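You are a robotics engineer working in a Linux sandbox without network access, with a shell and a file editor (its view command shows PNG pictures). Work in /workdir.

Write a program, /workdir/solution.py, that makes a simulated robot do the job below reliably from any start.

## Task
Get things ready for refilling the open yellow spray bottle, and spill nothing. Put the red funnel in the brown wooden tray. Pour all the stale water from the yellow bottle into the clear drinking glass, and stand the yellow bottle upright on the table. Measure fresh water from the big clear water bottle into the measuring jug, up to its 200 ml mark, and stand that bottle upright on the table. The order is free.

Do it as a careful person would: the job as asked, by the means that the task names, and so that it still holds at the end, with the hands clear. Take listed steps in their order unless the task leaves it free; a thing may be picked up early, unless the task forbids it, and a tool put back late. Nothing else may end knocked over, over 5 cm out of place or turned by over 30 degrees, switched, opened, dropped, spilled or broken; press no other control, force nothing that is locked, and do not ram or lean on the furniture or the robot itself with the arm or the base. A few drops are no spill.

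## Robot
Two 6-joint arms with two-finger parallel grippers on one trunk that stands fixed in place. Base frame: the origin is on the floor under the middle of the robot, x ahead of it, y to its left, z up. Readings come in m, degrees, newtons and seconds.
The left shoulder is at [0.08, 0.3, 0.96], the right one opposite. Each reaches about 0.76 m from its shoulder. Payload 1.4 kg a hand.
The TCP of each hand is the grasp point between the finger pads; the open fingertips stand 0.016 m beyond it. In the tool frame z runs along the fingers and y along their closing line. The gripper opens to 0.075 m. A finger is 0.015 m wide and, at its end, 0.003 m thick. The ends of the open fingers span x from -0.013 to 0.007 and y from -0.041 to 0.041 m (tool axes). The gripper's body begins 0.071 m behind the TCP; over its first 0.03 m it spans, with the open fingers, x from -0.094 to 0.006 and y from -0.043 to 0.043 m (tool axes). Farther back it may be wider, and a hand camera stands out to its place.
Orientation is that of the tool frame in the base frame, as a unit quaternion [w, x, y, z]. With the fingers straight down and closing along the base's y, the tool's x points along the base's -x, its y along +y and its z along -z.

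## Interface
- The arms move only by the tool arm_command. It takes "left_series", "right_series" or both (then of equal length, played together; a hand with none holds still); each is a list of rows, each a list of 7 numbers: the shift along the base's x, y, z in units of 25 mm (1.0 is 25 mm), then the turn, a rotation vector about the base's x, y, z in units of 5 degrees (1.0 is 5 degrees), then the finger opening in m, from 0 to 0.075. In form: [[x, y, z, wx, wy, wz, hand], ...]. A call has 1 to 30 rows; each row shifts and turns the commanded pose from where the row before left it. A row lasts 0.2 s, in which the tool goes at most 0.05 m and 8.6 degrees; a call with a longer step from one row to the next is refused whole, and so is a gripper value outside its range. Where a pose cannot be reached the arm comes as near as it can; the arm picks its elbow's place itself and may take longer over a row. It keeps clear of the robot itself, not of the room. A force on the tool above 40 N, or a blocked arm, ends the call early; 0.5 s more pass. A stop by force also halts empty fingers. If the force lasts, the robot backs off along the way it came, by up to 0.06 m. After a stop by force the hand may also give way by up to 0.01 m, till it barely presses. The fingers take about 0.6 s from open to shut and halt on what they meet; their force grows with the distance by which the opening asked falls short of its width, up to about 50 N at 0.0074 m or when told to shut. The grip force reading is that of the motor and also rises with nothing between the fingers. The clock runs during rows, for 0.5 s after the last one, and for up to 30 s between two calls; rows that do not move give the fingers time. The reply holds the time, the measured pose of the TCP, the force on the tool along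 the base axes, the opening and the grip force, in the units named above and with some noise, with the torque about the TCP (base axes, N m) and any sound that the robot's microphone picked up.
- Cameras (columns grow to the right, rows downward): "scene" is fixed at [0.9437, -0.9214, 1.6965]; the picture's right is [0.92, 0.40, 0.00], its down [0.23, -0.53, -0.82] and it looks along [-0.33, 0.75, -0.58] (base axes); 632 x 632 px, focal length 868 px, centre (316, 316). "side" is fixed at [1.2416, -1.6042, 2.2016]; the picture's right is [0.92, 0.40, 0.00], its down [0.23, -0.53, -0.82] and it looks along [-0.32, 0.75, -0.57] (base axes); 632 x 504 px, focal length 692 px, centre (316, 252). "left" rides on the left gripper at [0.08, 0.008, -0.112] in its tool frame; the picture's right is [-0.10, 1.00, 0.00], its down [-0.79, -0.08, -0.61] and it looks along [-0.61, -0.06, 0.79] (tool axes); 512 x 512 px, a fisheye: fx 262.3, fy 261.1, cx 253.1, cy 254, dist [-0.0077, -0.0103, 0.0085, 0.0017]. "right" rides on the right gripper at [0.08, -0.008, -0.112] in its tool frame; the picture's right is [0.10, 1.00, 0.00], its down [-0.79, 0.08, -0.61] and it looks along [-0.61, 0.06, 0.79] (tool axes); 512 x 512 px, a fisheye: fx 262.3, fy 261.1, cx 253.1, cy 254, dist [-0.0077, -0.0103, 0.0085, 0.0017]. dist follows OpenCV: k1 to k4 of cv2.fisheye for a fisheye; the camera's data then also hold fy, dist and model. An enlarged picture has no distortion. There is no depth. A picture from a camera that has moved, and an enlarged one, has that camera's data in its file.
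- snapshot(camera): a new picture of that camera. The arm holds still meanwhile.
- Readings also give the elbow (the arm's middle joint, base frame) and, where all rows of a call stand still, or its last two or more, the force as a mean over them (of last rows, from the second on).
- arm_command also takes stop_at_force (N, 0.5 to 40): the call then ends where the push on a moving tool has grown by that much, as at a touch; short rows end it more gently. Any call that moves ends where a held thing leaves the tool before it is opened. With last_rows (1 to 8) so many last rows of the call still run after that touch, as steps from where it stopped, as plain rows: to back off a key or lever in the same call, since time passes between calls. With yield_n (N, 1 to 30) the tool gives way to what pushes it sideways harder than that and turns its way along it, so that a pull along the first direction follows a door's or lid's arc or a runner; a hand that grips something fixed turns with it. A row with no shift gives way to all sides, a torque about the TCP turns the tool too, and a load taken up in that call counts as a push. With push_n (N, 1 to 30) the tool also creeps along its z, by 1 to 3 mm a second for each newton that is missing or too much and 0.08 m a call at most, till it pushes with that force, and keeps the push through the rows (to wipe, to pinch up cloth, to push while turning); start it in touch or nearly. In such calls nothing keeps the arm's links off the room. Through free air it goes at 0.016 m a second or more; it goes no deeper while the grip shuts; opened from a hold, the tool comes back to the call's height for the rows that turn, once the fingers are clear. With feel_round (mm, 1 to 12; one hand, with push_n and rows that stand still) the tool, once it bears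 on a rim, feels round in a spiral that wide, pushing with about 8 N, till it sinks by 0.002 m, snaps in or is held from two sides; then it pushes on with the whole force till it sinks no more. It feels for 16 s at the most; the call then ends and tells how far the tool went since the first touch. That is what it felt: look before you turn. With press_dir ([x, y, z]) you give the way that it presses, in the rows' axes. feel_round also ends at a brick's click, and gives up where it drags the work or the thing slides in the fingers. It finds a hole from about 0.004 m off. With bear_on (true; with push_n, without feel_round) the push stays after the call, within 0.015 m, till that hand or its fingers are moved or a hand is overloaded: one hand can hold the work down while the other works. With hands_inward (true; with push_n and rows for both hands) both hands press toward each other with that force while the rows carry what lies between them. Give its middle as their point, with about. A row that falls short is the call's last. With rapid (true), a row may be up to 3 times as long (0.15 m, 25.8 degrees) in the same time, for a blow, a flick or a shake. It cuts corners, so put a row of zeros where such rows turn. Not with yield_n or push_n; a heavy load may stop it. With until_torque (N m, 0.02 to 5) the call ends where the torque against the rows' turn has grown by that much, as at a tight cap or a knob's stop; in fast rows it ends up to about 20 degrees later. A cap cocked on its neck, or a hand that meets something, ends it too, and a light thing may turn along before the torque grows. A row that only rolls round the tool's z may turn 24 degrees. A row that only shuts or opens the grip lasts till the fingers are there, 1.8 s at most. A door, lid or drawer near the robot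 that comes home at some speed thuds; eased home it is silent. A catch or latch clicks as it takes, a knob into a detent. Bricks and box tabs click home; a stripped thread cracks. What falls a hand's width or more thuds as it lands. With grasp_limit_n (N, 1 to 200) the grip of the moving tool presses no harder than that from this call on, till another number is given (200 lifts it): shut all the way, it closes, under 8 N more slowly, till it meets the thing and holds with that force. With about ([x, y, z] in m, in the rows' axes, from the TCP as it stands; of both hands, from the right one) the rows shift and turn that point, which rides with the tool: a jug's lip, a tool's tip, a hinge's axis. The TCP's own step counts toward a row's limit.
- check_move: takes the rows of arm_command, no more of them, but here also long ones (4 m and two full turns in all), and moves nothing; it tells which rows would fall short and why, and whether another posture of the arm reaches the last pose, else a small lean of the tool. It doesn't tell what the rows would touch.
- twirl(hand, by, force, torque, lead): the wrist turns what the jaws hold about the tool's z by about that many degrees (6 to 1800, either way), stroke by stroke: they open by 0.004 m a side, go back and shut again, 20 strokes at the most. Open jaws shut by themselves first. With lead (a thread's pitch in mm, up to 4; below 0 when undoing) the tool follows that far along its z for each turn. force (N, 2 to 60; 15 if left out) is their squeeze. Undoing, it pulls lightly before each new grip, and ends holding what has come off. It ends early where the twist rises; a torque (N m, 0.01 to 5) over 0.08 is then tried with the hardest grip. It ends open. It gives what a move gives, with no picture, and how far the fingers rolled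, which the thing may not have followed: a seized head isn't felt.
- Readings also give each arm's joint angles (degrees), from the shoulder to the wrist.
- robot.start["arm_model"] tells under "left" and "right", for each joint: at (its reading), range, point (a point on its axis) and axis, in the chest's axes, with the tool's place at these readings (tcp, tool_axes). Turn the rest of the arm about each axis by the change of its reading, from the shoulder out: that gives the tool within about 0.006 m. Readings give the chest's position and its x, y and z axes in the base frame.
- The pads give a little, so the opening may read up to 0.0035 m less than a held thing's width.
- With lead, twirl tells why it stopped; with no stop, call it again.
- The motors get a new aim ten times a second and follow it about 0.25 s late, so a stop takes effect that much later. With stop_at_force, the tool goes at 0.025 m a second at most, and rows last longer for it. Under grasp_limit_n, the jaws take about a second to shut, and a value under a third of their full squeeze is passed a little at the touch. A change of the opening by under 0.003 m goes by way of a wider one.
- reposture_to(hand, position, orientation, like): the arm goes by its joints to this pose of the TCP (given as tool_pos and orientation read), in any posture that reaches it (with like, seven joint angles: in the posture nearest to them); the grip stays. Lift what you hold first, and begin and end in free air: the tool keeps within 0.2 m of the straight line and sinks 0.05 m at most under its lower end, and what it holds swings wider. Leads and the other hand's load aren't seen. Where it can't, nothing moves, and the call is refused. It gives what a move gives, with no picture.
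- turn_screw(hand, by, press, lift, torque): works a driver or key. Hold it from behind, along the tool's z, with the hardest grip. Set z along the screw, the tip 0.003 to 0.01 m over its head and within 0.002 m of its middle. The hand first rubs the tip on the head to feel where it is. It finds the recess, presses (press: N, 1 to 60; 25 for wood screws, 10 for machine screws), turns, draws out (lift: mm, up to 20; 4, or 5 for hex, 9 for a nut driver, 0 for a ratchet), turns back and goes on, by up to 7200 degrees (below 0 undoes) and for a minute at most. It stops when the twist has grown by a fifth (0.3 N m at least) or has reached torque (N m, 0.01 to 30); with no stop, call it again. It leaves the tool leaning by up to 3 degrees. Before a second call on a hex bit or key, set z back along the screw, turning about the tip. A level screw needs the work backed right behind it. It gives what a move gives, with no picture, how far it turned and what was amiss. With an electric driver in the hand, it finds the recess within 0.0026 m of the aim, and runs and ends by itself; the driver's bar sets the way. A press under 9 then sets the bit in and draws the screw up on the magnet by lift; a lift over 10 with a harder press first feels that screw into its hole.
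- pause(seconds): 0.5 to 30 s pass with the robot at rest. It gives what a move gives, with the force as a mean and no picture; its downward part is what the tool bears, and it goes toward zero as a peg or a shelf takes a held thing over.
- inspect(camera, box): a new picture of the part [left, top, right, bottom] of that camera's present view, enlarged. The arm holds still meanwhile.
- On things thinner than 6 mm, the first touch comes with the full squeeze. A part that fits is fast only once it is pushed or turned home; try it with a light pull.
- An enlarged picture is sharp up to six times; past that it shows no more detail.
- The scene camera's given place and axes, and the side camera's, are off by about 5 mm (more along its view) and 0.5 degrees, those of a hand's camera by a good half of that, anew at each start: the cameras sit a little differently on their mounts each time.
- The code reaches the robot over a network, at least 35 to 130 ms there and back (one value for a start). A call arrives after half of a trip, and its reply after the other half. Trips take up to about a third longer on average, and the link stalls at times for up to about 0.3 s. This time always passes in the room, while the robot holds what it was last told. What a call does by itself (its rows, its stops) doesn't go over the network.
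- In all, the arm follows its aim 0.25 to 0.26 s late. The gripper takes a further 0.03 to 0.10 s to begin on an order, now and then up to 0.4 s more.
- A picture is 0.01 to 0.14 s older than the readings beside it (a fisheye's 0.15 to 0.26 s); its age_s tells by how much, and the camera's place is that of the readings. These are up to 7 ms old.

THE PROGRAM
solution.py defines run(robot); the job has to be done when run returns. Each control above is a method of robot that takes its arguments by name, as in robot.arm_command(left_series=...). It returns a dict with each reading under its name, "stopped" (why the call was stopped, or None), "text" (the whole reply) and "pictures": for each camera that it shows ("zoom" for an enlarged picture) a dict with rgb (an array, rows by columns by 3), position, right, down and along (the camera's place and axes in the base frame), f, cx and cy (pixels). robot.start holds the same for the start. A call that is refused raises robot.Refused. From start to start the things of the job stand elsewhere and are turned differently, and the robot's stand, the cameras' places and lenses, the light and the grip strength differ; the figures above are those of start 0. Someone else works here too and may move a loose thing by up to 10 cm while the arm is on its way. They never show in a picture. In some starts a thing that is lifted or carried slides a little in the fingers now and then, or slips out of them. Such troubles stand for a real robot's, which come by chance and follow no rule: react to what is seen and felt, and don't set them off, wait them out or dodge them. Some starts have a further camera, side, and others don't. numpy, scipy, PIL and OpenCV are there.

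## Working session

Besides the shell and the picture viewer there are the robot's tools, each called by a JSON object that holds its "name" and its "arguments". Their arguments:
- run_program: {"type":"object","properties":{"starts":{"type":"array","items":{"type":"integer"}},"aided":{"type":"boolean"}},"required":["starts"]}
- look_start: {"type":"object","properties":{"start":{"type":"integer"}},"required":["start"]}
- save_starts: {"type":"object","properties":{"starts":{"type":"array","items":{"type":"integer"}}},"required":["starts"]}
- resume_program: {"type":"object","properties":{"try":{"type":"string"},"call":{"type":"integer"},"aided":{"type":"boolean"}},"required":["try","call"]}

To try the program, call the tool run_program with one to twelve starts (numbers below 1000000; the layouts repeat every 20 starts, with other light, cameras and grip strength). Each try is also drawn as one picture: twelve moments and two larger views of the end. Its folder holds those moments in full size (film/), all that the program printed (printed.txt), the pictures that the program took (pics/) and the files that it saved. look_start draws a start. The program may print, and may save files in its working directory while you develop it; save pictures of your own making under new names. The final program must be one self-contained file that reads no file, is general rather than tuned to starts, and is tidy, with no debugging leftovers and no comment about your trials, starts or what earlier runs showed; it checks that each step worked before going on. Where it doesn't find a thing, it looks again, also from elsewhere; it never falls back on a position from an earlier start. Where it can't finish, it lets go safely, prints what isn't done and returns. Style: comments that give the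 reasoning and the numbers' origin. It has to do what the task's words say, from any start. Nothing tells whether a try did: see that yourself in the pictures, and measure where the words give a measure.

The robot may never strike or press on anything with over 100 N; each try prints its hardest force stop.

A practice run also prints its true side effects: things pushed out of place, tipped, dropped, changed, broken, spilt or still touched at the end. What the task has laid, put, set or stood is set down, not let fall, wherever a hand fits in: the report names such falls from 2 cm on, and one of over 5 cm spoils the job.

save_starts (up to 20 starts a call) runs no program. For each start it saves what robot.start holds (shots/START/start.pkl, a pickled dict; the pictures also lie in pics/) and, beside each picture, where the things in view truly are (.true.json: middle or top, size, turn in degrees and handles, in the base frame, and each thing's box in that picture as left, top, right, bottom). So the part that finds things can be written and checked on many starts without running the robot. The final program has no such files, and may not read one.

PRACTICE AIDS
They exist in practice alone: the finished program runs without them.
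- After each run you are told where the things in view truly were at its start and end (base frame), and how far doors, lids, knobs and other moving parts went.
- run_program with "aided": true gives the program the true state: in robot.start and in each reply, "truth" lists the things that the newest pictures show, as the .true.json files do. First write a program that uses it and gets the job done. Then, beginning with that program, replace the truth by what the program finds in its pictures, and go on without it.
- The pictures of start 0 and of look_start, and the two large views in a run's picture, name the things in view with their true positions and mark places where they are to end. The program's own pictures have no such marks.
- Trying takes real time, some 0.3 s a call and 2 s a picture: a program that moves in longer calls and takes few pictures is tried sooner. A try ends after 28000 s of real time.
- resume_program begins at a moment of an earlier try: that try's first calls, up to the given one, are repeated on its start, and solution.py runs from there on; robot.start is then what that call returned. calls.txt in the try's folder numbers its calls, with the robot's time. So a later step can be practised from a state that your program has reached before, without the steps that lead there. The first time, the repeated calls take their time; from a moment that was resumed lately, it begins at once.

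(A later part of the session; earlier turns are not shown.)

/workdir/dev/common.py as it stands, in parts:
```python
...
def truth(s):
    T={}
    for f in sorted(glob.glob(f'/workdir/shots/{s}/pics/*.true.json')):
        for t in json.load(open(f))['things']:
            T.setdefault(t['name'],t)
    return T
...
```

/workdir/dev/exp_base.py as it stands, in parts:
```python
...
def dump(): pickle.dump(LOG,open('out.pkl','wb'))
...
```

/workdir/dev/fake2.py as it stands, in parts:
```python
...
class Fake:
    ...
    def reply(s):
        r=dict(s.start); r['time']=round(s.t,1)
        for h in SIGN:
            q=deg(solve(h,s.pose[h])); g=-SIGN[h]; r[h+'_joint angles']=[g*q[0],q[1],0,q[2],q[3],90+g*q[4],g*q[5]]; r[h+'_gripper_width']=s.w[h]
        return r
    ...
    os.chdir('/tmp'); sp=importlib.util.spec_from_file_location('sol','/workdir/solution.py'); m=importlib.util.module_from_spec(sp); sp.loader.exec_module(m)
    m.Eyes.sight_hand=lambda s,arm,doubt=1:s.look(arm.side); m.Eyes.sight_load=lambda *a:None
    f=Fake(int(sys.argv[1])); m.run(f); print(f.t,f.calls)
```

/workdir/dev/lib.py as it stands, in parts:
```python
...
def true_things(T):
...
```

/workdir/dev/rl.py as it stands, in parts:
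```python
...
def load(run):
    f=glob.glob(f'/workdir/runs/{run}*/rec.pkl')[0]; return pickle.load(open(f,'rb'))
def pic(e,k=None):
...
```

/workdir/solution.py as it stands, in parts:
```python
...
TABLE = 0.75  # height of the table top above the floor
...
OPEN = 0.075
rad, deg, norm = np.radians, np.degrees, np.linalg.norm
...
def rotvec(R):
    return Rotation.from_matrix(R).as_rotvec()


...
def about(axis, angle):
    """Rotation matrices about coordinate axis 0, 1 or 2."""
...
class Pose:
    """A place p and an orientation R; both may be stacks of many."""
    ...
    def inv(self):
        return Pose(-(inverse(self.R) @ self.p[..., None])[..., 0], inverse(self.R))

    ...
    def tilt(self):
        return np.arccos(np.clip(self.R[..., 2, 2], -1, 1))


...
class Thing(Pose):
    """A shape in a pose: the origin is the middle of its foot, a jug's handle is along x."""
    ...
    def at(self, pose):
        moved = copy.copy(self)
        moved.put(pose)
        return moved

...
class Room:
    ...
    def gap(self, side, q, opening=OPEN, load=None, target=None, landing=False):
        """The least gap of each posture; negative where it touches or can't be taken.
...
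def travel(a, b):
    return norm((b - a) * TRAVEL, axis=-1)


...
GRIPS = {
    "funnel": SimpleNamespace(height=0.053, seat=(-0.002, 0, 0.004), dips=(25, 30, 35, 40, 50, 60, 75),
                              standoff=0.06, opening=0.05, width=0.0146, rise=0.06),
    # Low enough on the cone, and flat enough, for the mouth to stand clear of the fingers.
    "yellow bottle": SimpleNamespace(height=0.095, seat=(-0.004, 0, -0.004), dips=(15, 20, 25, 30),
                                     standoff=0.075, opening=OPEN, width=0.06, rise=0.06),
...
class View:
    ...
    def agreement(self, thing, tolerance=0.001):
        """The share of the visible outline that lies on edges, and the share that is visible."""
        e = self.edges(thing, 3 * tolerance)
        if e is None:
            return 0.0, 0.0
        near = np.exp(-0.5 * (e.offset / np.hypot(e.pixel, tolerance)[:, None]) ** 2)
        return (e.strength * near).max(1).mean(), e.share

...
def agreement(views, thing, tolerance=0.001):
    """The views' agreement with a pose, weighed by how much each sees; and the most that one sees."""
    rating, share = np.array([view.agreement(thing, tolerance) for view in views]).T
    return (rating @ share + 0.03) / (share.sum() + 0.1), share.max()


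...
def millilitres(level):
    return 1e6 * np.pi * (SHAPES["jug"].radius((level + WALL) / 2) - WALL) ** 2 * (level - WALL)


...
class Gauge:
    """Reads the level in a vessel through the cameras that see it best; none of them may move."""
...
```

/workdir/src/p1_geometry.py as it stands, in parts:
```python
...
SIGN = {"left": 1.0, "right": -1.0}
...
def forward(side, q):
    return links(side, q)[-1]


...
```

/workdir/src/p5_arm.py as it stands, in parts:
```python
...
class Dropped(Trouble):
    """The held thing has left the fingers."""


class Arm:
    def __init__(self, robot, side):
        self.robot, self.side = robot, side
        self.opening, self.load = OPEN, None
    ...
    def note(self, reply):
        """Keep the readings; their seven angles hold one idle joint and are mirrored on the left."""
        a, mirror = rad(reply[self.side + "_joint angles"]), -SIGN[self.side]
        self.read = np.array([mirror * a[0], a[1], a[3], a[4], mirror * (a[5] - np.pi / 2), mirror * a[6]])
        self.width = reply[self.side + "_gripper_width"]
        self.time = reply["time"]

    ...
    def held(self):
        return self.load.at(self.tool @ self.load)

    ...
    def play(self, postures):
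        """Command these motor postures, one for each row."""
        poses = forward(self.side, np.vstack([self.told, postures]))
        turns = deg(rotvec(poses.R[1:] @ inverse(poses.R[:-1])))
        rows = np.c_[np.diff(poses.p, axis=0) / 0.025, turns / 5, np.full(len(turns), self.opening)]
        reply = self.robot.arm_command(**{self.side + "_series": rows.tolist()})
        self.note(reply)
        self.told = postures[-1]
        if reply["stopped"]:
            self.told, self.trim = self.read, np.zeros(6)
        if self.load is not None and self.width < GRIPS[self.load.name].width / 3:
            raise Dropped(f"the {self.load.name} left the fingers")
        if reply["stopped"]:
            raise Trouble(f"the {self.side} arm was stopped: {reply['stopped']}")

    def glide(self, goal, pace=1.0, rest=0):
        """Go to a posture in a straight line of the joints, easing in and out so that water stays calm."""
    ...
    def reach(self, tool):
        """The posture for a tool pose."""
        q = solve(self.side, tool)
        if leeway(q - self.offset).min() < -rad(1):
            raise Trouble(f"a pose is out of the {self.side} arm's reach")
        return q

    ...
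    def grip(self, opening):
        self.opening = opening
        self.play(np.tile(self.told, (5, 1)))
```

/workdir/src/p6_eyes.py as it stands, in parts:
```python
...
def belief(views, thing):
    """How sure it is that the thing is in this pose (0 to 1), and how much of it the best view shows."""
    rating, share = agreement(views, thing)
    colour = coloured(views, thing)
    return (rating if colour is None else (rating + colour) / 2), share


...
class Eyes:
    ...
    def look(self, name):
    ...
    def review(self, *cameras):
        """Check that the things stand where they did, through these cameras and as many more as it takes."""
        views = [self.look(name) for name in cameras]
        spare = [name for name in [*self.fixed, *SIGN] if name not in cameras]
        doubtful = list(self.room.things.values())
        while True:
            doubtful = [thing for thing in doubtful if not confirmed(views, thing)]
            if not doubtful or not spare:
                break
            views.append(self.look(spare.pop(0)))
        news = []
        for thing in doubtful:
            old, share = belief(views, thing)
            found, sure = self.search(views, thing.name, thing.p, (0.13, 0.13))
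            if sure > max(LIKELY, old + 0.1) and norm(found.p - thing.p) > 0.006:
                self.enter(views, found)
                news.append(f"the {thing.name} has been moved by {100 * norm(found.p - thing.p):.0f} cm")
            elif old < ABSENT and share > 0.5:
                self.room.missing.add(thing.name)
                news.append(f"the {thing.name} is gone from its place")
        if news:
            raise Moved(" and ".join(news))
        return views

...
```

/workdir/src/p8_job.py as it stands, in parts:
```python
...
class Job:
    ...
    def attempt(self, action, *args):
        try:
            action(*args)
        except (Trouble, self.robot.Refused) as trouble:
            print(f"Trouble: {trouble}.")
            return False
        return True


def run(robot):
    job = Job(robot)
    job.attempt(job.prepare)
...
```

```bash
cd /workdir/src; python - <<'EOF'
def sub(f,a,b,n=1):
    s=open(f).read(); assert a in s,(f,a); open(f,'w').write(s.replace(a,b,n))
sub('p6_eyes.py','''        doubtful = list(self.room.things.values())
''','''        doubtful = [thing for name, thing in self.room.things.items() if name not in self.room.missing]
''')
sub('p5_arm.py','''    """The held thing has left the fingers."""
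''','''    """The held thing has left the fingers."""

    def __init__(self, arm):
        super().__init__(f"the {arm.load.name} has slipped out of the fingers")
        self.arm, self.thing = arm, arm.held
''')
sub('p5_arm.py','''            self.told, self.trim = self.read, np.zeros(6)
        if self.load is not None and self.width < GRIPS[self.load.name].width / 3:
            raise Dropped(f"the {self.load.name} left the fingers")
''','''            self.note(self.robot.pause(seconds=1))
            self.told, self.trim = self.read, np.zeros(6)
        if self.load is not None and self.width < GRIPS[self.load.name].width / 3:
            dropped, self.load = Dropped(self), None
            raise dropped
''')
sub('p8_job.py','''            print(f"Trouble: {trouble}.")
''','''            print(f"Trouble: {trouble}.")
            if isinstance(trouble, Dropped):
                thing = trouble.thing
                self.room.things[thing.name] = thing.at(Pose([*thing.p[:2], TABLE]))
                self.room.missing.add(thing.name)
                trouble.arm.grip(OPEN)
''')
EOF
cd ../dev; cat > rec.py <<'EOF'


# ---- development harness: records every call ----
import pickle, time as _time, traceback as _tb
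np.set_printoptions(precision=1, suppress=True, linewidth=250)
class Rec:
    def __init__(s, robot):
        s.robot, s.start, s.Refused, s.n, s.tag, s.t, s.job = robot, robot.start, robot.Refused, -1, '', 0, None
        s.truth, s.f, s.logf = {}, open('rec.pkl', 'wb'), open('log.txt', 'w')
        s.keep('start', {}, robot.start)
    def log(s, *a): print(s.n, '%.0fs' % s.t, *a, file=s.logf, flush=True)
    def keep(s, name, kw, r):
        r2 = dict(r); r2['pictures'] = {k: dict(p, rgb=cv2.imencode('.png', p['rgb'], [cv2.IMWRITE_PNG_COMPRESSION, 1])[1]) for k, p in r.get('pictures', {}).items()}
        s.n += 1; s.t = r.get('time', s.t); s.last = r
        pickle.dump(dict(name=name, kw=kw, reply=r2, tag=s.tag, state=s.job and s.state()), s.f); s.f.flush()
        s.truth.update({t['name']: t for t in r.get('truth', [])})
        if r.get('stopped'): s.log('STOPPED', r['stopped'])
        for k in r:
            if 'sound' in k or 'heard' in k: s.log('SOUND', k, r[k])
    def state(s):
        j = s.job
        return dict(arms={h: dict(read=a.read, offset=a.offset, trim=a.trim, told=a.told, width=a.width, opening=a.opening, mount=(a.mount.p, a.mount.R), load=a.load and (a.load.name, a.load.p, a.load.R)) for h, a in j.arms.items()},
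                    things={n: (t.p, t.R) for n, t in j.room.things.items() if t is not None}, fixed={n: (c.p, c.R) for n, c in j.eyes.fixed.items()},
                    homes={n: (t.p, t.R) for n, t in j.homes.items()}, wetted=sorted(j.wetted), poured=sorted(j.poured), missing=sorted(j.room.missing))
    def __getattr__(s, name):
        def call(**kw):
            r = getattr(s.robot, name)(**kw); s.keep(name, kw, r); return r
        return call
TRUE = {'funnel': 'funnel', 'yellow bottle': 'yellow spray bottle', 'glass': 'tumbler', 'jug': 'measuring jug', 'big bottle': 'big water bottle', 'tray': 'tray'}
def true_pose(R, name):
    t = R.truth.get(TRUE[name])
    if t is None: return None
    c = np.array(t.get('centre', t.get('top'))); M = about(2, rad(t['yaw']))
    return Pose(np.array([c[0], c[1], t.get('foot_top_z', [.75])[0]]) - M[:, 0] * {'jug': .0135, 'funnel': .0055}.get(name, 0), M)
def instrument(R):
    def wrap(cls, name, before=None, after=None):
        f = getattr(cls, name)
        def g(self, *a, **k):
            b = before(self, *a) if before else None
            try: r = f(self, *a, **k)
            except Trouble as e:
                if not hasattr(e, 'seen'): e.seen = 1; R.log('!!', name, e)
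                raise
            if after: after(self, r, b, *a)
            return r
        setattr(cls, name, g)
    def stage(name):
        def b(self, *a):
            x = a[0] if a else ''; R.tag = name + ' ' + (x if isinstance(x, str) else (x.side[0] + ' ' + (x.load.name[:3] if x.load else ''))); R.log('==', R.tag, 'wall %.0f' % (_time.time() - T0))
        return b
    def errs(self, *a): R.log('   err', {n[:3]: ((t.p - true_pose(R, n).p) * 1000).round(0).astype(int).tolist() for n, t in self.room.things.items() if true_pose(R, n)}, self.room.missing or '')
    init = Job.__init__
    def init2(self, robot): init(self, robot); R.job = self
    Job.__init__ = init2
    wrap(Job, 'prepare', stage('prepare'), errs); wrap(Job, 'put', stage('put'), errs)
    wrap(Job, 'take', stage('take'), lambda s, arm, b, n: R.log('   taken', arm.side, arm.width))
    for n in ('pour', 'clear_hands', 'empty', 'trickle'): wrap(Job, n, stage(n))
    wrap(Job, 'measure', None, lambda s, *a: R.log('   amount %.0f' % s.amount))
    wrap(Job, 'way', None, lambda s, p, b, arm, goal: R.log('   way', arm.side[0], p and len(p), 'goal', deg(goal).round().astype(int), 'gap %.0f' % (1000 * s.room.gap(arm.side, goal, arm.width, arm.load))))
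    def hand(s, r, b, arm, view):
        d = b[0].inv() @ arm.tool
        if b[1] is None or travel(b[1], arm.read) > .003 or norm(d.p) > .003:
            R.log('     hand', arm.side[0], 'ok' if arm.sighted is arm.read else 'NO', 'off', deg(arm.offset), 'd %.1f %.1f' % (norm(d.p) * 1000, deg(norm(rotvec(d.R)))), ' '.join('%s%.2f/%.1f' % (t.name[:1], *view.agreement(t)) for t in s.room.things.values() if view.agreement(t)[1] > .2))
    wrap(Eyes, 'locate_hand', lambda s, arm, v: (arm.tool, arm.sighted), hand)
    wrap(Eyes, 'locate_load', lambda s, arm, v: arm.held, lambda s, r, b, arm, v: R.log('     load %.2f' % r, 'd', (arm.held.p + arm.held.R[:, 2] * GRIPS[b.name].height - b.p - b.R[:, 2] * GRIPS[b.name].height) * 1000, 'tilt %.1f > %.1f' % (deg(b.tilt()), deg(arm.held.tilt())), 'w', arm.width))
    wrap(Eyes, 'search', None, lambda s, r, b, views, name, c, h: R.log('     search', name[:3], len(views), 'old %.2f/%.1f' % belief(views, s.room.things[name]) if name in s.room.things else '', 'new %.2f' % r[1], r[0] and ((r[0].p - c) * 1000).round()))
    wrap(Eyes, 'review')
    wrap(Arm, 'lower', None, lambda s, r, b, goal: R.log('     lowered: foot %.1f' % ((s.held.p[2] - TABLE) * 1000), 'tilt %.1f' % deg(s.held.tilt())))
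    wrap(Gauge, '__init__', None, lambda s, *a: R.log('   gauge', [v.name for v in s.views]))
    def rd(s, r, b, *a):
        arm = next((x for x in R.job.arms.values() if x.load), None)
        R.log('     level', r and '%.1f mm %.0f ml' % (r * 1000, millilitres(r)), 'tilt %.1f' % deg(arm.held.tilt()) if arm else '')
    wrap(Gauge, 'read', None, rd)
_run, T0 = run, _time.time()
def run(robot):
    R = Rec(robot); instrument(R)
    try: (exp if 'exp' in globals() else _run)(R)
    except Exception: _tb.print_exc()
    R.log('end', 'wall %.0f' % (_time.time() - T0), 'cpu %.0f' % _time.process_time())
EOF
cat > build.sh <<'EOF'
#!/bin/bash
# build.sh [rec.py [experiment.py ...]]: the program, followed by these development files
cd /workdir/dev
cat ../src/p[0-9]_*.py "$@" > ../solution.py
python -m py_compile ../solution.py
EOF
python - <<'EOF'
s=open('rl.py').read()
s=s.replace("return pickle.load(open(f,'rb'))","""o=open(f,'rb'); L=[]
    while True:
        try: x=pickle.load(o)
        except EOFError: return L
        if isinstance(x,list): return x
        L.append(x)""").replace("[0]; o=open","[0]; o=open")
open('rl.py','w').write(s)
s=open('fake2.py').read()
s=s[:s.index("    m.Eyes.sight_hand")]+"""    m.Eyes.locate_hand=lambda *a:None; m.Eyes.locate_load=lambda *a:1.; m.confirmed=lambda *a:True
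    f=Fake(int(sys.argv[1])); f.v=0
    def read(s,n=4): f.v+=.002; return min(.012+f.v,.0295)
    m.Gauge.read=read; m.Gauge.evidence=lambda s,v:0*s.levels
    def survey(s):
        s.room.things={n:m.Thing(n,t.p,t.R) for n,t in true_things(truth(int(sys.argv[1]))).items()}; return [s.look(c) for c in s.fixed]
    m.Eyes.survey=survey; m.fit=lambda *a:None
    m.Arm.lower=lambda s,goal:s.glide(s.reach(goal))
    Fake.pause=lambda s,seconds:dict(s.reply(),pictures={})
    m.run(f); print(f.t,f.calls)
"""
open('fake2.py','w').write(s)
EOF
./build.sh rec.py; export OMP_NUM_THREADS=1; time python fake2.py 5; cut -c1-150 /tmp/log.txt | head -50
```

```text
Trouble: the water was not seen to come to rest in the glass.
Done: putting the funnel in the tray.
Done: emptying the yellow bottle into the glass and standing it up.
Done: measuring 200 ml into the jug and standing the big bottle up.
317.799999999994 220
0 0s == prepare  wall 0
6 12s    err {'fun': [0, 0, 0], 'yel': [0, 0, 0], 'gla': [0, 0, 0], 'jug': [0, 0, 0], 'big': [0, 0, 0], 'tra': [0, 0, 0]} 
6 12s == take funnel wall 0
6 12s    way r 2 goal [ 19  31 104  49 -50 -95] gap 44
10 18s      hand r NO off [0. 0. 0. 0. 0. 0.] d 0.0 0.0 f0.08/1.0 y0.16/1.0 g0.10/0.6 j0.16/0.8 t0.16/0.3
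12 19s      hand r NO off [0. 0. 0. 0. 0. 0.] d 0.0 0.0 f0.06/1.0 y0.27/1.0 g0.12/0.7 j0.15/0.4
14 20s      hand r NO off [0. 0. 0. 0. 0. 0.] d 0.0 0.0 f0.06/1.0 y0.27/1.0 g0.12/0.7 j0.15/0.4
18 23s      hand r NO off [0. 0. 0. 0. 0. 0.] d 0.0 0.0 f0.09/1.0 y0.32/1.0 g0.13/0.7 j0.13/0.4
22 26s      hand r NO off [0. 0. 0. 0. 0. 0.] d 0.0 0.0 f0.08/1.0 y0.30/1.0 g0.10/0.6 j0.19/0.3
27 32s    taken right 0.012
30 32s      hand l NO off [0. 0. 0. 0. 0. 0.] d 0.0 0.0 y0.06/1.0 g0.03/1.0 j0.09/1.0 b0.12/0.6 t0.06/1.0
31 32s      hand r NO off [0. 0. 0. 0. 0. 0.] d 0.0 0.0 y0.30/1.0 g0.12/1.0 j0.31/0.3
31 32s      load 1.00 d [-0. -0.  0.] tilt 0.0 > 0.0 w 0.012
31 32s == put r fun wall 2
31 32s    way r 6 goal [ 17  70  31  31 -16 -13] gap 34
38 48s      hand r NO off [0. 0. 0. 0. 0. 0.] d 0.0 0.0 y0.18/0.8 j0.23/0.3 t0.10/0.8
42 49s      hand l NO off [0. 0. 0. 0. 0. 0.] d 0.0 0.0 y0.06/1.0 g0.03/1.0 j0.09/1.0 b0.10/0.6 t0.06/0.9
43 49s      hand r NO off [0. 0. 0. 0. 0. 0.] d 0.0 0.0 y0.22/0.6 j0.37/0.3 t0.12/0.9
43 49s      load 1.00 d [-0. -0.  0.] tilt 0.0 > 0.0 w 0.012
46 52s      lowered: foot 9.0 tilt 0.0
48 54s      hand r NO off [0. 0. 0. 0. 0. 0.] d 0.0 0.0 y0.17/0.6 j0.14/0.3 t0.19/0.8 f0.08/1.0
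54 60s      hand r NO off [0. 0. 0. 0. 0. 0.] d 0.0 0.0 y0.18/1.0 j0.22/0.5 t0.15/1.0 f0.06/1.0
56 60s    err {'yel': [0, 0, 0], 'gla': [0, 0, 0], 'jug': [0, 0, 0], 'big': [0, 0, 0], 'tra': [0, 0, 0], 'fun': [343, -29, 9]} 
56 60s == take yellow bottle wall 3
56 60s    way r 3 goal [-12 -36  98  67  -5 -45] gap 72
61 69s    way l 3 goal [  9  31 127 -31  56  32] gap 31
67 76s      hand l NO off [0. 0. 0. 0. 0. 0.] d 0.0 0.0 y0.05/1.0 g0.13/0.8 j0.11/0.8 b0.04/0.5 t0.04/1.0 f0.02/1.0
69 78s      hand l NO off [0. 0. 0. 0. 0. 0.] d 0.0 0.0 y0.04/1.0 g0.11/0.8 j0.11/0.9 b0.05/0.6 t0.07/1.0 f0.02/1.0
71 79s      hand l NO off [0. 0. 0. 0. 0. 0.] d 0.0 0.0 y0.04/1.0 g0.11/0.8 j0.11/0.9 b0.05/0.6 t0.07/1.0 f0.02/1.0
75 82s      hand l NO off [0. 0. 0. 0. 0. 0.] d 0.0 0.0 y0.08/1.0 g0.19/0.5 j0.08/0.9 b0.04/0.6 t0.07/1.0 f0.02/1.0
79 85s      hand l NO off [0. 0. 0. 0. 0. 0.] d 0.0 0.0 y0.10/1.0 g0.16/0.3 j0.13/0.8 b0.04/0.6 t0.07/1.0 f0.04/1.0
84 90s    taken left 0.057
87 90s      hand l NO off [0. 0. 0. 0. 0. 0.] d 0.0 0.0 j0.04/1.0 b0.04/0.8 t0.05/1.0 f0.04/1.0
88 90s      hand r NO off [0. 0. 0. 0. 0. 0.] d 0.0 0.0 g0.10/1.0 j0.03/1.0 b0.11/1.0 t0.06/1.0 f0.09/1.0
89 90s      load 1.00 d [ 0.  0. -0.] tilt 0.0 > 0.0 w 0.057
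89 90s == pour l yel wall 4
89 90s    way l 4 goal [-17   2 118  39   0  72] gap 59
96 98s      hand l NO off [0. 0. 0. 0. 0. 0.] d 0.0 0.0 g0.04/0.8 j0.04/0.4 t0.09/0.7 f0.09/0.5
97 98s      hand r NO off [0. 0. 0. 0. 0. 0.] d 0.0 0.0 g0.10/1.0 j0.03/1.0 b0.11/1.0 t0.06/1.0 f0.09/1.0
97 98s      load 1.00 d [ 0.  0. -0.] tilt 65.0 > 65.0 w 0.057
97 98s    way r 2 goal [-12 -36  98  67  -5 -45] gap 72
105 104s      hand l NO off [0. 0. 0. 0. 0. 0.] d 0.0 0.0 g0.02/0.6 j0.26/0.3 b0.01/0.3 t0.12/0.7 f0.05/0.3
106 104s      hand r NO off [0. 0. 0. 0. 0. 0.] d 0.0 0.0 g0.10/1.0 j0.03/1.0 b0.11/1.0 t0.06/1.0 f0.09/1.0
106 104s      load 1.00 d [ 0. -0.  0.] tilt 83.0 > 83.0 w 0.057
109 105s    gauge ['right', 'scene', 'side']
109 105s == empty l yel wall 4
120 123s      level 14.0 mm 84 ml tilt 130.0
121 123s      level 16.0 mm 98 ml tilt 130.0
122 123s      level 18.0 mm 113 ml tilt 130.0
123 123s      level 20.0 mm 128 ml tilt 130.0
real	0m10.817s
user	0m10.339s
sys	0m0.380s
```

{"name": "run_program", "arguments": {"starts": [0,1,2], "aided": true}}

```text
start 0: the program ran to its end; ended at 460 s after 522 calls; force stops 0; side effects: none; picture: runs/010_start0/film.png
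truly, at the start (base frame, m): funnel middle [0.504, -0.174, 0.782], turned -6.0 degrees; tray top [0.735, 0.156, 0.759], turned -45.0 degrees; yellow spray bottle middle [0.42, 0.148, 0.827], turned -4.0 degrees; tumbler middle [0.445, -0.064, 0.796], turned -44.0 degrees; pine table top [0.479, 0.197, 0.75], turned -45.0 degrees; big water bottle middle [0.643, -0.218, 0.908], turned 45.0 degrees; measuring jug middle [0.611, -0.003, 0.822], turned -45.0 degrees; sponge middle [0.325, 0.325, 0.766]; hand mirror middle [0.361, 0.474, 0.756], turned -41.0 degrees; teaspoon middle [0.223, 0.421, 0.757], turned -37.0 degrees; yellow sprayer nozzle middle [0.42, 0.527, 0.764], turned to 180.0 degrees (shut 0.0, open 180.0); yellow sprayer trigger middle [0.404, 0.543, 0.787], turned to -0.0 degrees (shut 0.0, open 24.0); spray head middle [0.358, 0.59, 0.823], turned 135.0 degrees; blue sprayer trigger middle [0.772, 0.377, 0.903], turned to -0.0 degrees (shut 0.0, open 24.0); blue sprayer nozzle middle [0.769, 0.381, 0.935], turned to 180.0 degrees (shut 0.0, open 180.0); wooden tray middle [0.735, 0.156, 0.781], turned -45.0 degrees
truly, at the end (base frame, m): funnel middle [0.535, -0.161, 0.782], turned -9.0 degrees; tray top [0.735, 0.156, 0.759], turned -45.0 degrees; yellow spray bottle middle [0.433, 0.14, 0.827], turned 1.0 degrees; tumbler middle [0.445, -0.064, 0.796], turned -44.0 degrees; pine table top [0.479, 0.197, 0.75], turned -45.0 degrees; big water bottle middle [0.66, -0.202, 0.908], turned 45.0 degrees; measuring jug middle [0.612, 0.005, 0.822], turned -53.0 degrees; sponge middle [0.325, 0.325, 0.766]; teaspoon middle [0.223, 0.421, 0.757], turned -37.0 degrees; hand mirror middle [0.361, 0.474, 0.756], turned -41.0 degrees; yellow sprayer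 trigger middle [0.404, 0.543, 0.787], turned to -0.0 degrees (shut 0.0, open 24.0)
truly, parts that move: yellow sprayer nozzle turns from 0 (shut) to 180 (open) degrees: 180 at the start, 180 to 180 on the way, 180 at the end; yellow sprayer trigger turns from 0 (shut) to 24 (open) degrees: -0 at the start, -0 to -0 on the way, -0 at the end; blue sprayer trigger turns from 0 (shut) to 24 (open) degrees: -0 at the start, -0 to -0 on the way, -0 at the end; blue sprayer nozzle turns from 0 (shut) to 180 (open) degrees: 180 at the start, 180 to 180 on the way, 180 at the end
Trouble: the left arm was stopped: stopped in row 5 (left hand): the arm was blocked (hand on something outside); the commanded pose is now the measured one.
Planning anew: the funnel has been moved by 3 cm.
Planning anew: the jug has been moved by 1 cm.
Planning anew: the big bottle has been moved by 2 cm.
Trouble: the fingers did not close on the funnel.
Planning anew: the yellow bottle has been moved by 1 cm.
Trouble: the fingers did not close on the funnel.
Not done: putting the funnel in the tray.
Done: emptying the yellow bottle into the glass and standing it up.
Done: measuring 200 ml into the jug and standing the big bottle up.

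start 1: the program ran to its end; ended at 398 s after 458 calls; force stops 0; side effects: none; picture: runs/010_start1/film.png
truly, at the start (base frame, m): funnel middle [0.324, 0.103, 0.782], turned 10.0 degrees; tray top [0.78, 0.14, 0.759], turned -90.0 degrees; yellow spray bottle middle [0.564, 0.36, 0.827], turned 10.0 degrees; tumbler middle [0.333, 0.213, 0.796], turned -99.0 degrees; pine table top [0.628, 0.35, 0.75], turned -90.0 degrees; big water bottle middle [0.465, -0.09, 0.908], turned -143.0 degrees; measuring jug middle [0.58, 0.115, 0.822], turned -90.0 degrees; paper towel middle [0.679, -0.249, 0.757], its own corners [[0.592, -0.184, 0.754], [0.591, -0.186, 0.755], [0.785, -0.229, 0.757], [0.785, -0.228, 0.756]], 54% lying open; paper towel middle [0.678, -0.247, 0.755], its own corners [[0.591, -0.183, 0.752], [0.591, -0.183, 0.753], [0.784, -0.226, 0.755], [0.784, -0.226, 0.755]], 54% lying open; paper towel middle [0.686, -0.233, 0.751], its own corners [[0.626, -0.171, 0.75], [0.626, -0.171, 0.751], [0.77, -0.211, 0.751], [0.77, -0.211, 0.75]], 54% lying open; paper towel middle [0.687, -0.235, 0.752], its own corners [[0.625, -0.173, 0.752], [0.625, -0.174, 0.752], [0.772, -0.213, 0.752], [0.772, -0.213, 0.751]], 55% lying open; paper towel middle [0.692, -0.246, 0.754], its own corners [[0.618, -0.18, 0.754], [0.618, -0.18, 0.755], [0.79, -0.227, 0.754], [0.79, -0.227, 0.753]], 54% lying open; paper towel middle [0.694, -0.244, 0.753], its own corners [[0.622, -0.175, 0.753], [0.622, -0.175, 0.753], [0.792, -0.23, 0.751], [0.792, -0.229, 0.75]], 54% lying open; sponge middle [0.61, 0.55, 0.766]; wooden tray middle [0.78, 0.14, 0.781], turned -90.0 degrees; teaspoon middle [0.605, 0.69, 0.757], turned -82.0 degrees
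truly, at the end (base frame, m): funnel middle [0.751, 0.224, 0.791], turned -47.0 degrees; tray top [0.78, 0.14, 0.759], turned -90.0 degrees; yellow spray bottle middle [0.572, 0.353, 0.827], turned 14.0 degrees; tumbler middle [0.333, 0.213, 0.796], turned -99.0 degrees; pine table top [0.628, 0.35, 0.75], turned -90.0 degrees; big water bottle middle [0.472, -0.091, 0.908], turned -140.0 degrees; measuring jug middle [0.58, 0.115, 0.822], turned -90.0 degrees
truly, parts that move: blue sprayer nozzle turns from 0 (shut) to 180 (open) degrees: 180 at the start, 180 to 180 on the way, 180 at the end; blue sprayer trigger turns from 0 (shut) to 24 (open) degrees: -0 at the start, -0 to -0 on the way, -0 at the end; yellow sprayer nozzle turns from 0 (shut) to 180 (open) degrees: 180 at the start, 180 to 180 on the way, 180 at the end; yellow sprayer trigger turns from 0 (shut) to 24 (open) degrees: -0 at the start, -0 to -0 on the way, -0 at the end
Done: putting the funnel in the tray.
Done: emptying the yellow bottle into the glass and standing it up.
Done: measuring 200 ml into the jug and standing the big bottle up.

start 2: the program ran to its end; ended at 395 s after 426 calls; force stops 0; side effects: none; picture: runs/010_start2/film.png
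truly, at the start (base frame, m): funnel middle [0.371, 0.071, 0.782], turned -163.0 degrees; tray top [0.73, -0.01, 0.759], turned -90.0 degrees; yellow spray bottle middle [0.551, 0.177, 0.827], turned -161.0 degrees; tumbler middle [0.379, 0.249, 0.796], turned -55.0 degrees; pine table top [0.578, 0.2, 0.75], turned -90.0 degrees; big water bottle middle [0.609, -0.268, 0.908], turned -77.0 degrees; measuring jug middle [0.534, -0.085, 0.822], turned -81.0 degrees; sponge middle [0.56, 0.4, 0.766]; paper towel middle [0.628, -0.397, 0.755], its own corners [[0.541, -0.333, 0.752], [0.541, -0.333, 0.753], [0.734, -0.376, 0.755], [0.734, -0.376, 0.755]], 54% lying open; paper towel middle [0.629, -0.399, 0.757], its own corners [[0.542, -0.334, 0.754], [0.541, -0.336, 0.755], [0.735, -0.379, 0.757], [0.735, -0.378, 0.756]], 54% lying open; paper towel middle [0.636, -0.383, 0.751], its own corners [[0.576, -0.321, 0.75], [0.576, -0.321, 0.751], [0.72, -0.361, 0.751], [0.72, -0.361, 0.75]], 54% lying open; paper towel middle [0.637, -0.385, 0.752], its own corners [[0.575, -0.323, 0.752], [0.575, -0.324, 0.752], [0.722, -0.363, 0.752], [0.722, -0.363, 0.751]], 55% lying open; paper towel middle [0.642, -0.396, 0.754], its own corners [[0.568, -0.33, 0.754], [0.568, -0.33, 0.755], [0.74, -0.377, 0.754], [0.74, -0.377, 0.753]], 54% lying open; paper towel middle [0.644, -0.394, 0.753], its own corners [[0.572, -0.325, 0.753], [0.572, -0.325, 0.753], [0.742, -0.38, 0.751], [0.742, -0.379, 0.75]], 54% lying open; teaspoon middle [0.555, 0.54, 0.757], turned -82.0 degrees; hand mirror middle [0.69, 0.48, 0.756], turned -86.0 degrees
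truly, at the end (base frame, m): funnel middle [0.693, 0.072, 0.791], turned -118.0 degrees; tray top [0.73, -0.01, 0.759], turned -90.0 degrees; yellow spray bottle middle [0.566, 0.208, 0.827], turned -166.0 degrees; tumbler middle [0.379, 0.249, 0.796], turned -55.0 degrees; pine table top [0.578, 0.2, 0.75], turned -90.0 degrees; big water bottle middle [0.616, -0.27, 0.908], turned -77.0 degrees; measuring jug middle [0.534, -0.085, 0.822], turned -81.0 degrees
truly, parts that move: blue sprayer nozzle turns from 0 (shut) to 180 (open) degrees: 180 at the start, 180 to 180 on the way, 180 at the end; blue sprayer trigger turns from 0 (shut) to 24 (open) degrees: -0 at the start, -0 to -0 on the way, -0 at the end; yellow sprayer nozzle turns from 0 (shut) to 180 (open) degrees: 180 at the start, 180 to 180 on the way, 180 at the end; yellow sprayer trigger turns from 0 (shut) to 24 (open) degrees: -0 at the start, -0 to -0 on the way, -0 at the end
Planning anew: the yellow bottle has been moved by 4 cm.
Done: putting the funnel in the tray.
Done: emptying the yellow bottle into the glass and standing it up.
Done: measuring 200 ml into the jug and standing the big bottle up.
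```

```bash
cd /workdir; git add -A src dev >/dev/null 2>&1; git commit -qm "first full program" ; cd runs; for s in 0 1 2; do tail -1 010_start$s/log.txt; grep -E "amount" 010_start$s/log.txt; done; grep -v "level" 010_start0/log.txt | cut -c1-170 | head -75
```

```text
522 460s end wall 1587 cpu 81
343 298s    amount 201
458 398s end wall 1461 cpu 50
396 345s    amount 201
426 395s end wall 1380 cpu 51
379 346s    amount 201
0 0s == prepare  wall 0
6 12s      search fun 2  new 0.91 [ -52. -206.    0.]
6 12s      search yel 2  new 0.78 [-127.  116.    0.]
6 12s      search big 2  new 0.80 [  92. -250.    0.]
6 12s      search jug 2  new 0.65 [ 51. -24.   0.]
6 12s      search gla 2  new 0.84 [-105.  -95.    0.]
6 12s      search tra 2  new 0.69 [185. 121.   0.]
17 12s      hand l ok off [ 0.2 -7.9  3.5 -1.6 -2.4 -6. ] d 27.8 8.7 f0.75/1.0 y0.50/1.0 b0.74/1.0 j0.51/1.0 g0.73/1.0 t0.73/1.0
17 12s      hand l ok off [ 1.6 -8.   3.1 -1.  -1.3 -5.3] d 3.1 0.0 f0.75/1.0 y0.50/1.0 b0.74/1.0 j0.51/1.0 g0.73/1.0 t0.73/1.0
18 12s      hand r ok off [-0.8 -1.4  2.6 -0.9 -1.3 -0.3] d 9.1 0.7 f0.75/1.0 y0.52/1.0 b0.81/1.0 j0.69/1.0 g0.83/1.0 t0.58/1.0
18 12s    err {'fun': [1, -2, 0], 'yel': [2, -2, 0], 'big': [0, -1, 0], 'jug': [0, -2, 0], 'gla': [1, -1, 0], 'tra': [0, -5, 0]} 
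18 12s == take funnel wall 50
18 12s    way l 2 goal [-61  62  59  20 -49 -42] gap 18
30 36s      hand l NO off [ 1.6 -8.   3.1 -1.  -1.3 -5.3] d 0.0 0.0 f0.14/1.0 b0.19/0.7 j0.17/1.0 g0.17/0.9 t0.14/0.8
33 38s      hand l NO off [ 1.6 -8.   3.1 -1.  -1.3 -5.3] d 0.0 0.0 f0.18/1.0 b0.22/0.7 j0.09/1.0 g0.19/1.0 t0.16/0.8
36 41s      hand l NO off [ 1.6 -8.   3.1 -1.  -1.3 -5.3] d 0.0 0.0 f0.20/1.0 b0.24/0.7 j0.09/1.0 g0.19/1.0 t0.16/0.8
41 45s      hand l NO off [ 1.6 -8.   3.1 -1.  -1.3 -5.3] d 0.0 0.0 f0.15/1.0 b0.16/0.6 j0.12/1.0 g0.13/0.7 t0.21/0.8
47 51s      hand l NO off [ 1.6 -8.   3.1 -1.  -1.3 -5.3] d 0.0 0.0 f0.15/1.0 b0.20/0.6 j0.12/1.0 g0.16/0.5 t0.13/0.7
55 60s STOPPED stopped in row 5 (left hand): the arm was blocked (hand on something outside); the commanded pose is now the measured one
56 62s !! take the left arm was stopped: stopped in row 5 (left hand): the arm was blocked (hand on something outside); the commanded pose is now the measured one
56 62s == clear_hands  wall 125
56 62s    way l 2 goal [ 12 -36  98  67   5  45] gap 72
60 64s      hand l NO off [ 1.6 -8.   3.1 -1.  -1.3 -5.3] d 0.0 0.0 f0.07/0.4 b0.19/0.7 j0.14/1.0 g0.20/0.3 t0.15/0.7
61 64s      search fun 4 old 0.40/1.0 new 0.72 [30. 13.  0.]
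63 64s !! review the funnel has been moved by 3 cm
63 64s    way l 2 goal [ 12 -36  98  67   5  45] gap 72
67 68s      hand l NO off [ 1.6 -8.   3.1 -1.  -1.3 -5.3] d 0.0 0.0 b0.10/1.0 j0.19/0.9 t0.24/0.7
68 68s      search jug 4 old 0.27/1.0 new 0.55 [ 2. 10.  0.]
70 68s !! review the jug has been moved by 1 cm
70 68s    way l 2 goal [ 12 -36  98  67   5  45] gap 72
78 79s == take yellow bottle wall 168
78 79s    way r 3 goal [ 50  33 130 -53  -2  -1] gap 31
90 91s      hand r ok off [-1.6  1.2 -0.1  0.1 -1.7 -1.2] d 22.9 1.5 y0.78/1.0 j0.31/1.0 g0.35/0.4 t0.41/1.0
93 93s      hand r ok off [-1.6  0.7  0.1  0.6 -1.9 -1.6] d 1.4 0.5 y0.87/1.0 j0.41/0.6 t0.51/0.9
95 95s      hand r ok off [-1.7  0.7  0.1  0.7 -1.9 -1.6] d 1.1 0.2 y0.86/1.0 j0.39/0.6 t0.54/0.9
99 98s      hand r ok off [-1.5  0.7 -0.2  1.1 -1.7 -1.5] d 1.9 0.1 y0.86/1.0 j0.39/0.4 t0.52/0.8
103 102s      hand r ok off [-1.2  1.   0.4 -0.3 -1.6 -1.7] d 3.3 0.6 y0.82/1.0 j0.42/0.3 t0.45/0.8
109 110s    taken right 0.0598
112 110s      hand l ok off [ 1.9 -9.5  6.6 -3.2 -0.7 -5.2] d 11.0 0.4 b0.61/0.6 j0.43/0.8 g0.63/0.2 t0.73/1.0
113 110s      hand r ok off [ 0.4  0.3  5.9 -7.2  0.8 -1.7] d 16.3 2.4 j0.32/0.3 t0.62/0.8
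113 110s      load 0.74 d [2.4 4.  4.5] tilt 2.1 > 2.2 w 0.0598
113 110s == pour r yel wall 230
113 110s    way r 5 goal [ 32  12 112  23  15 -48] gap 59
124 120s      hand r ok off [-0.5  1.1 -1.1  1.5 -0.5 -0.9] d 19.2 3.0 f0.23/1.0 b0.72/0.8 j0.48/0.5 g0.71/0.8 t0.42/0.8
126 120s      load 0.80 d [-3.8 -9.   1.3] tilt 64.4 > 60.3 w 0.0598
126 120s    way l 2 goal [ 13 -38 101  65   6  45] gap 72
134 130s      hand l ok off [ 3.1 -8.4  5.1 -2.6  0.2 -4.3] d 3.4 0.1 f0.72/1.0 b0.76/0.7 j0.55/1.0 g0.70/1.0 t0.66/1.0
135 130s      hand r ok off [-0.5  1.1 -0.5  0.5  0.2 -0.6] d 1.6 0.9 f0.27/1.0 b0.74/0.8 j0.53/0.3 g0.87/0.5 t0.44/0.5
137 130s      load 0.83 d [-0.1 -0.3  0. ] tilt 82.7 > 82.0 w 0.0598
143 132s    gauge ['scene', 'side', 'left']
143 132s == empty r yel wall 289
164 166s == put r yel wall 402
164 166s    way r 4 goal [ 50  34 105 -27  -2  -1] gap 51
173 174s      hand r ok off [ 2.4  1.5  2.4 -4.4  6.1 -0.4] d 14.5 3.7 j0.40/0.3 t0.63/0.8
173 174s      load 0.74 d [0.6 1.2 0.8] tilt 3.2 > 3.6 w 0.0595
184 186s      lowered: foot -5.8 tilt 1.0
186 188s      hand r ok off [ 1.8  0.7  4.1 -6.2  4.2 -1.2] d 5.0 1.9 j0.37/0.3 t0.47/0.8 y0.67/1.0
193 195s      hand r ok off [ 1.5  1.   3.  -5.2  2.9  0.2] d 3.7 1.8 j0.22/0.5 t0.51/0.9 y0.62/1.0
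195 195s    err {'fun': [0, -2, 0], 'big': [0, -1, 0], 'jug': [0, -2, 0], 'gla': [1, -1, 0], 'tra': [0, -5, 0], 'yel': [-8, 5, 0]} 
195 195s == take big bottle wall 456
195 195s    way r 5 goal [  8  28 134 -72   1   0] gap 27
207 208s      hand r ok off [-0.6  2.2  0.1 -3.  -1.4  0.3] d 11.8 2.4 f0.86/0.4 b0.67/0.7 j0.30/1.0 t0.40/0.9
210 211s      hand r ok off [-1.2  2.6 -1.2 -1.9 -3.1  0.3] d 4.9 1.1 b0.63/0.8 j0.33/0.6 t0.48/0.5
215 212s      hand r ok off [-1.3  2.6 -1.1 -2.  -2.9  0.3] d 1.4 0.3 b0.65/0.8 j0.34/0.5 t0.49/0.4
221 218s      hand r ok off [-0.7  1.9 -1.  -1.2 -1.3  0.2] d 3.1 1.0 b0.66/0.7 j0.34/0.4 t0.65/0.4
226 223s      hand r ok off [-0.2  2.  -0.5 -2.2 -0.5  0.5] d 3.5 0.6 b0.70/0.6 j0.23/0.2 t0.81/0.3
232 231s    taken right 0.0638
236 231s      hand r ok off [-0.1  1.9 -1.2 -0.2 -0.7 -0.5] d 1.5 1.6 t0.88/0.3
236 231s      load 0.72 d [-0.7 -5.4  1.5] tilt 3.8 > 1.3 w 0.0638
236 231s == pour r big wall 526
236 231s    way r 3 goal [ 24  37 101 -39   8 -56] gap 54
244 238s      hand r ok off [-1.3  0.7 -0.8  1.9 -2.5 -0.5] d 8.3 1.5 j0.62/0.8 t0.39/1.0 y0.88/0.3
244 238s      search jug 4 old 0.57/1.0 new 0.59 [-0. -0.  0.]
246 238s      load 0.68 d [ 1.9  1.2 -4.6] tilt 52.0 > 53.1 w 0.0638
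246 238s    way l 2 goal [ 14 -37 101  65   6  47] gap 72bash: git: command not found
```

```bash
cd /workdir/runs; stat -c '%w %y %n' 010_start*/log.txt | cut -c12-19,47-55,72-; cd ../dev; cp -r ../src /workdir/bak_src_0701; cat > om1.py <<'EOF'
from rl import *
import re,sys
np.set_printoptions(precision=1,suppress=True,linewidth=200)
D={}
for run in sys.argv[1:]:
    L=load(run); lines=[l for l in open(glob.glob(f'/workdir/runs/{run}*/log.txt')[0]) if ' hand ' in l and ' ok ' in l]
    for h in SIGN:
        last=None; print(run,h); m=Pose(*L[-1]['state']['arms'][h]['mount'])
        for l in lines:
            w=l.split(); i=int(w[0])
            if w[3]!=h[0] or i+1>=len(L): continue
            a=L[i+1]['state']['arms'][h]; q=np.array(L[i]['state']['arms'][h]['read']); good=sum(float(x)*float(y) for x,y in re.findall(r'[a-z](\d\.\d\d)/(\d\.\d)',l))
            T=forward(h,q+a['offset']); F=forward(h,q); e=F.inv()@T
            D.setdefault((run,h),[]).append((i,q,T.p,T.R,good,a['load'] and a['load'][0],m.p,m.R))
            if good>1.0 and (last is None or travel(last,q)>.15):
                last=q; print('  ',i,deg(q).round().astype(int),'base p',(T.p-F.p)*1e3,'tool p',e.p*1e3,'tool r',deg(rotvec(e.R)),'g%.1f'%good,(a['load'] or [''])[0][:3])
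pickle.dump(D,open('/tmp/om.pkl','wb'))
EOF
python om1.py 010_start0 010_start1
```

```text
06:34:03 07:00:30 010_start0/log.txt
06:34:02 06:58:23 010_start1/log.txt
06:34:02 06:57:02 010_start2/log.txt
010_start0 left
   17 [ 12 -36  98  68   4  44] base p [-29.2   0.1   8.5] tool p [ 10.9  -5.3 -27.9] tool r [-5.9 -2.8 -5.8] g4.0 
010_start0 right
   18 [-12 -36  98  67  -4 -44] base p [-4.6  1.  -7.6] tool p [6.4 6.2 1.1] tool r [-0.7 -0.2  0.2] g4.2 
   90 [ 46  29 132 -53  -5  -7] base p [ 5.5 -7.8 -9.4] tool p [10.5 -8.3  0.5] tool r [-0.4  1.1 -0.6] g1.6 
   103 [ 52  42 110 -44   0   1] base p [  4.9  -8.6 -11.6] tool p [12.1 -9.3  0. ] tool r [-0.4  1.1 -1.3] g1.3 
   124 [ 31  11 106  30  13 -46] base p [ 0.8 -2.6 -3.7] tool p [3.1 0.5 3.3] tool r [-1.3  1.  -0.9] g1.9 yel
   135 [ 39  24 101  34  34 -46] base p [ 1.9 -3.7 -4.6] tool p [2.5 1.  5.6] tool r [-0.6  1.1 -0.9] g1.7 yel
   186 [ 48  43 104 -35  -8  -1] base p [-10.   -2.8 -12.5] tool p [14.7  6.3 -2.5] tool r [ 2.5 -1.3 -2. ] g1.2 
   193 [ 48  32 122 -40  -6   0] base p [-8.5 -1.7 -9.3] tool p [11.3  5.5 -1.9] tool r [ 1.5 -1.1 -0.5] g1.2 
   207 [ 10  23 137 -64  -5 -13] base p [ 1.2 -0.4 -7.2] tool p [7.1 0.8 1.8] tool r [-0.7 -0.8  0.3] g1.5 
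   244 [ 24  35 102 -38   9 -52] base p [ 4.4 -5.5 -8.6] tool p [10.   2.7  4.2] tool r [-2.2  0.1 -0.5] g1.1 big
   381 [ 12   5 129 -36   4  -8] base p [ -9.4 -22.3  -4.9] tool p [  9.4 -19.7 -11.4] tool r [-1.3  0.8 -0.1] g1.1 
   391 [  2 -12 114  10   1 -25] base p [-12.6 -17.6  10.4] tool p [  3.2 -17.7 -15.9] tool r [-1.3  2.1 -0.5] g1.8 
   396 [ -3 -25 110  33   0 -33] base p [  2.6 -11.3  -2.4] tool p [ 6.7 -9.   3.9] tool r [-2.   1.2  0.5] g2.6 
   411 [ -8 -38 100  65   0 -43] base p [-9.3 -4.5 -4.5] tool p [10.3  1.9 -4.1] tool r [-0.6 -0.2  0.6] g3.6 
010_start1 left
   17 [ 11 -36  98  67   4  44] base p [-4.9 -0.6 -8.4] tool p [ 7.2 -6.4  1.5] tool r [ 2.6 -0.2  0.9] g3.9 
   29 [-49  15 109  54 -31 -90] base p [-0.1  9.5 -5.1] tool p [-2.8  7.5  7.3] tool r [-2.1  1.2  2.5] g3.0 
   86 [-4 64 54  9  7  5] base p [-0.9  3.1 -8. ] tool p [7.4 2.8 3.6] tool r [2.1 2.  1.4] g1.2 
   95 [-3 48 77  3  8  5] base p [-2.7  2.8 -9.4] tool p [9.4 2.2 3. ] tool r [1.8 0.7 1. ] g1.3 
   110 [  9   5 147 -35  -1  -7] base p [ 0.1 -2.3 -8.3] tool p [ 7.7 -1.4  3.5] tool r [1.5 1.9 1.6] g2.0 
   118 [  5  20 146 -53  -3  -3] base p [ 2.2  1.7 -9.7] tool p [7.9 1.5 6. ] tool r [1.4 2.2 1.6] g1.9 
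   128 [  6  31 126 -44  -2  -2] base p [  2.   -0.3 -10.6] tool p [ 9.  -0.5  5.9] tool r [1.6 1.8 1.3] g1.6 
   149 [-14   5 113  53  -8  88] base p [ 0.2  1.6 -4.5] tool p [ 1.  -0.8  4.6] tool r [ 2.1 -1.9  1.7] g2.5 yel
   206 [  5  21 123 -29  -3  -3] base p [ -2.7  10.8 -13.3] tool p [12.4 11.3  4.5] tool r [4.  1.3 0.8] g1.1 yel
   225 [  4  21 144 -50  -6  -3] base p [-1.8  7.5 -9.4] tool p [8.8 7.7 3.5] tool r [2.4 2.4 1.9] g1.8 
   236 [  0  -1 155 -53 -26   4] base p [-10.3   7.7 -15.7] tool p [17.9  9.  -3. ] tool r [1.7 0.  1.5] g1.4 
   299 [-31  23 121 -48 -10 -56] base p [  4.1   2.1 -17.3] tool p [ 6.9 15.8  5. ] tool r [-0.9  2.8  3.2] g1.4 big
   448 [-16  -4 123 -11   6  23] base p [  1.6   2.5 -10.5] tool p [10.3 -0.8  3.7] tool r [2.4 0.9 1.6] g1.5 
   452 [ -8 -15 114  15   4  30] base p [ -3.2   1.7 -11.6] tool p [11.1 -4.7  1.5] tool r [2.1 0.1 1.2] g2.8 
010_start1 right
   18 [-12 -36  98  67  -5 -45] base p [-10.6  -0.6  -1.4] tool p [ 6.9  3.7 -7.3] tool r [-0.2 -1.6  1. ] g3.7 
```

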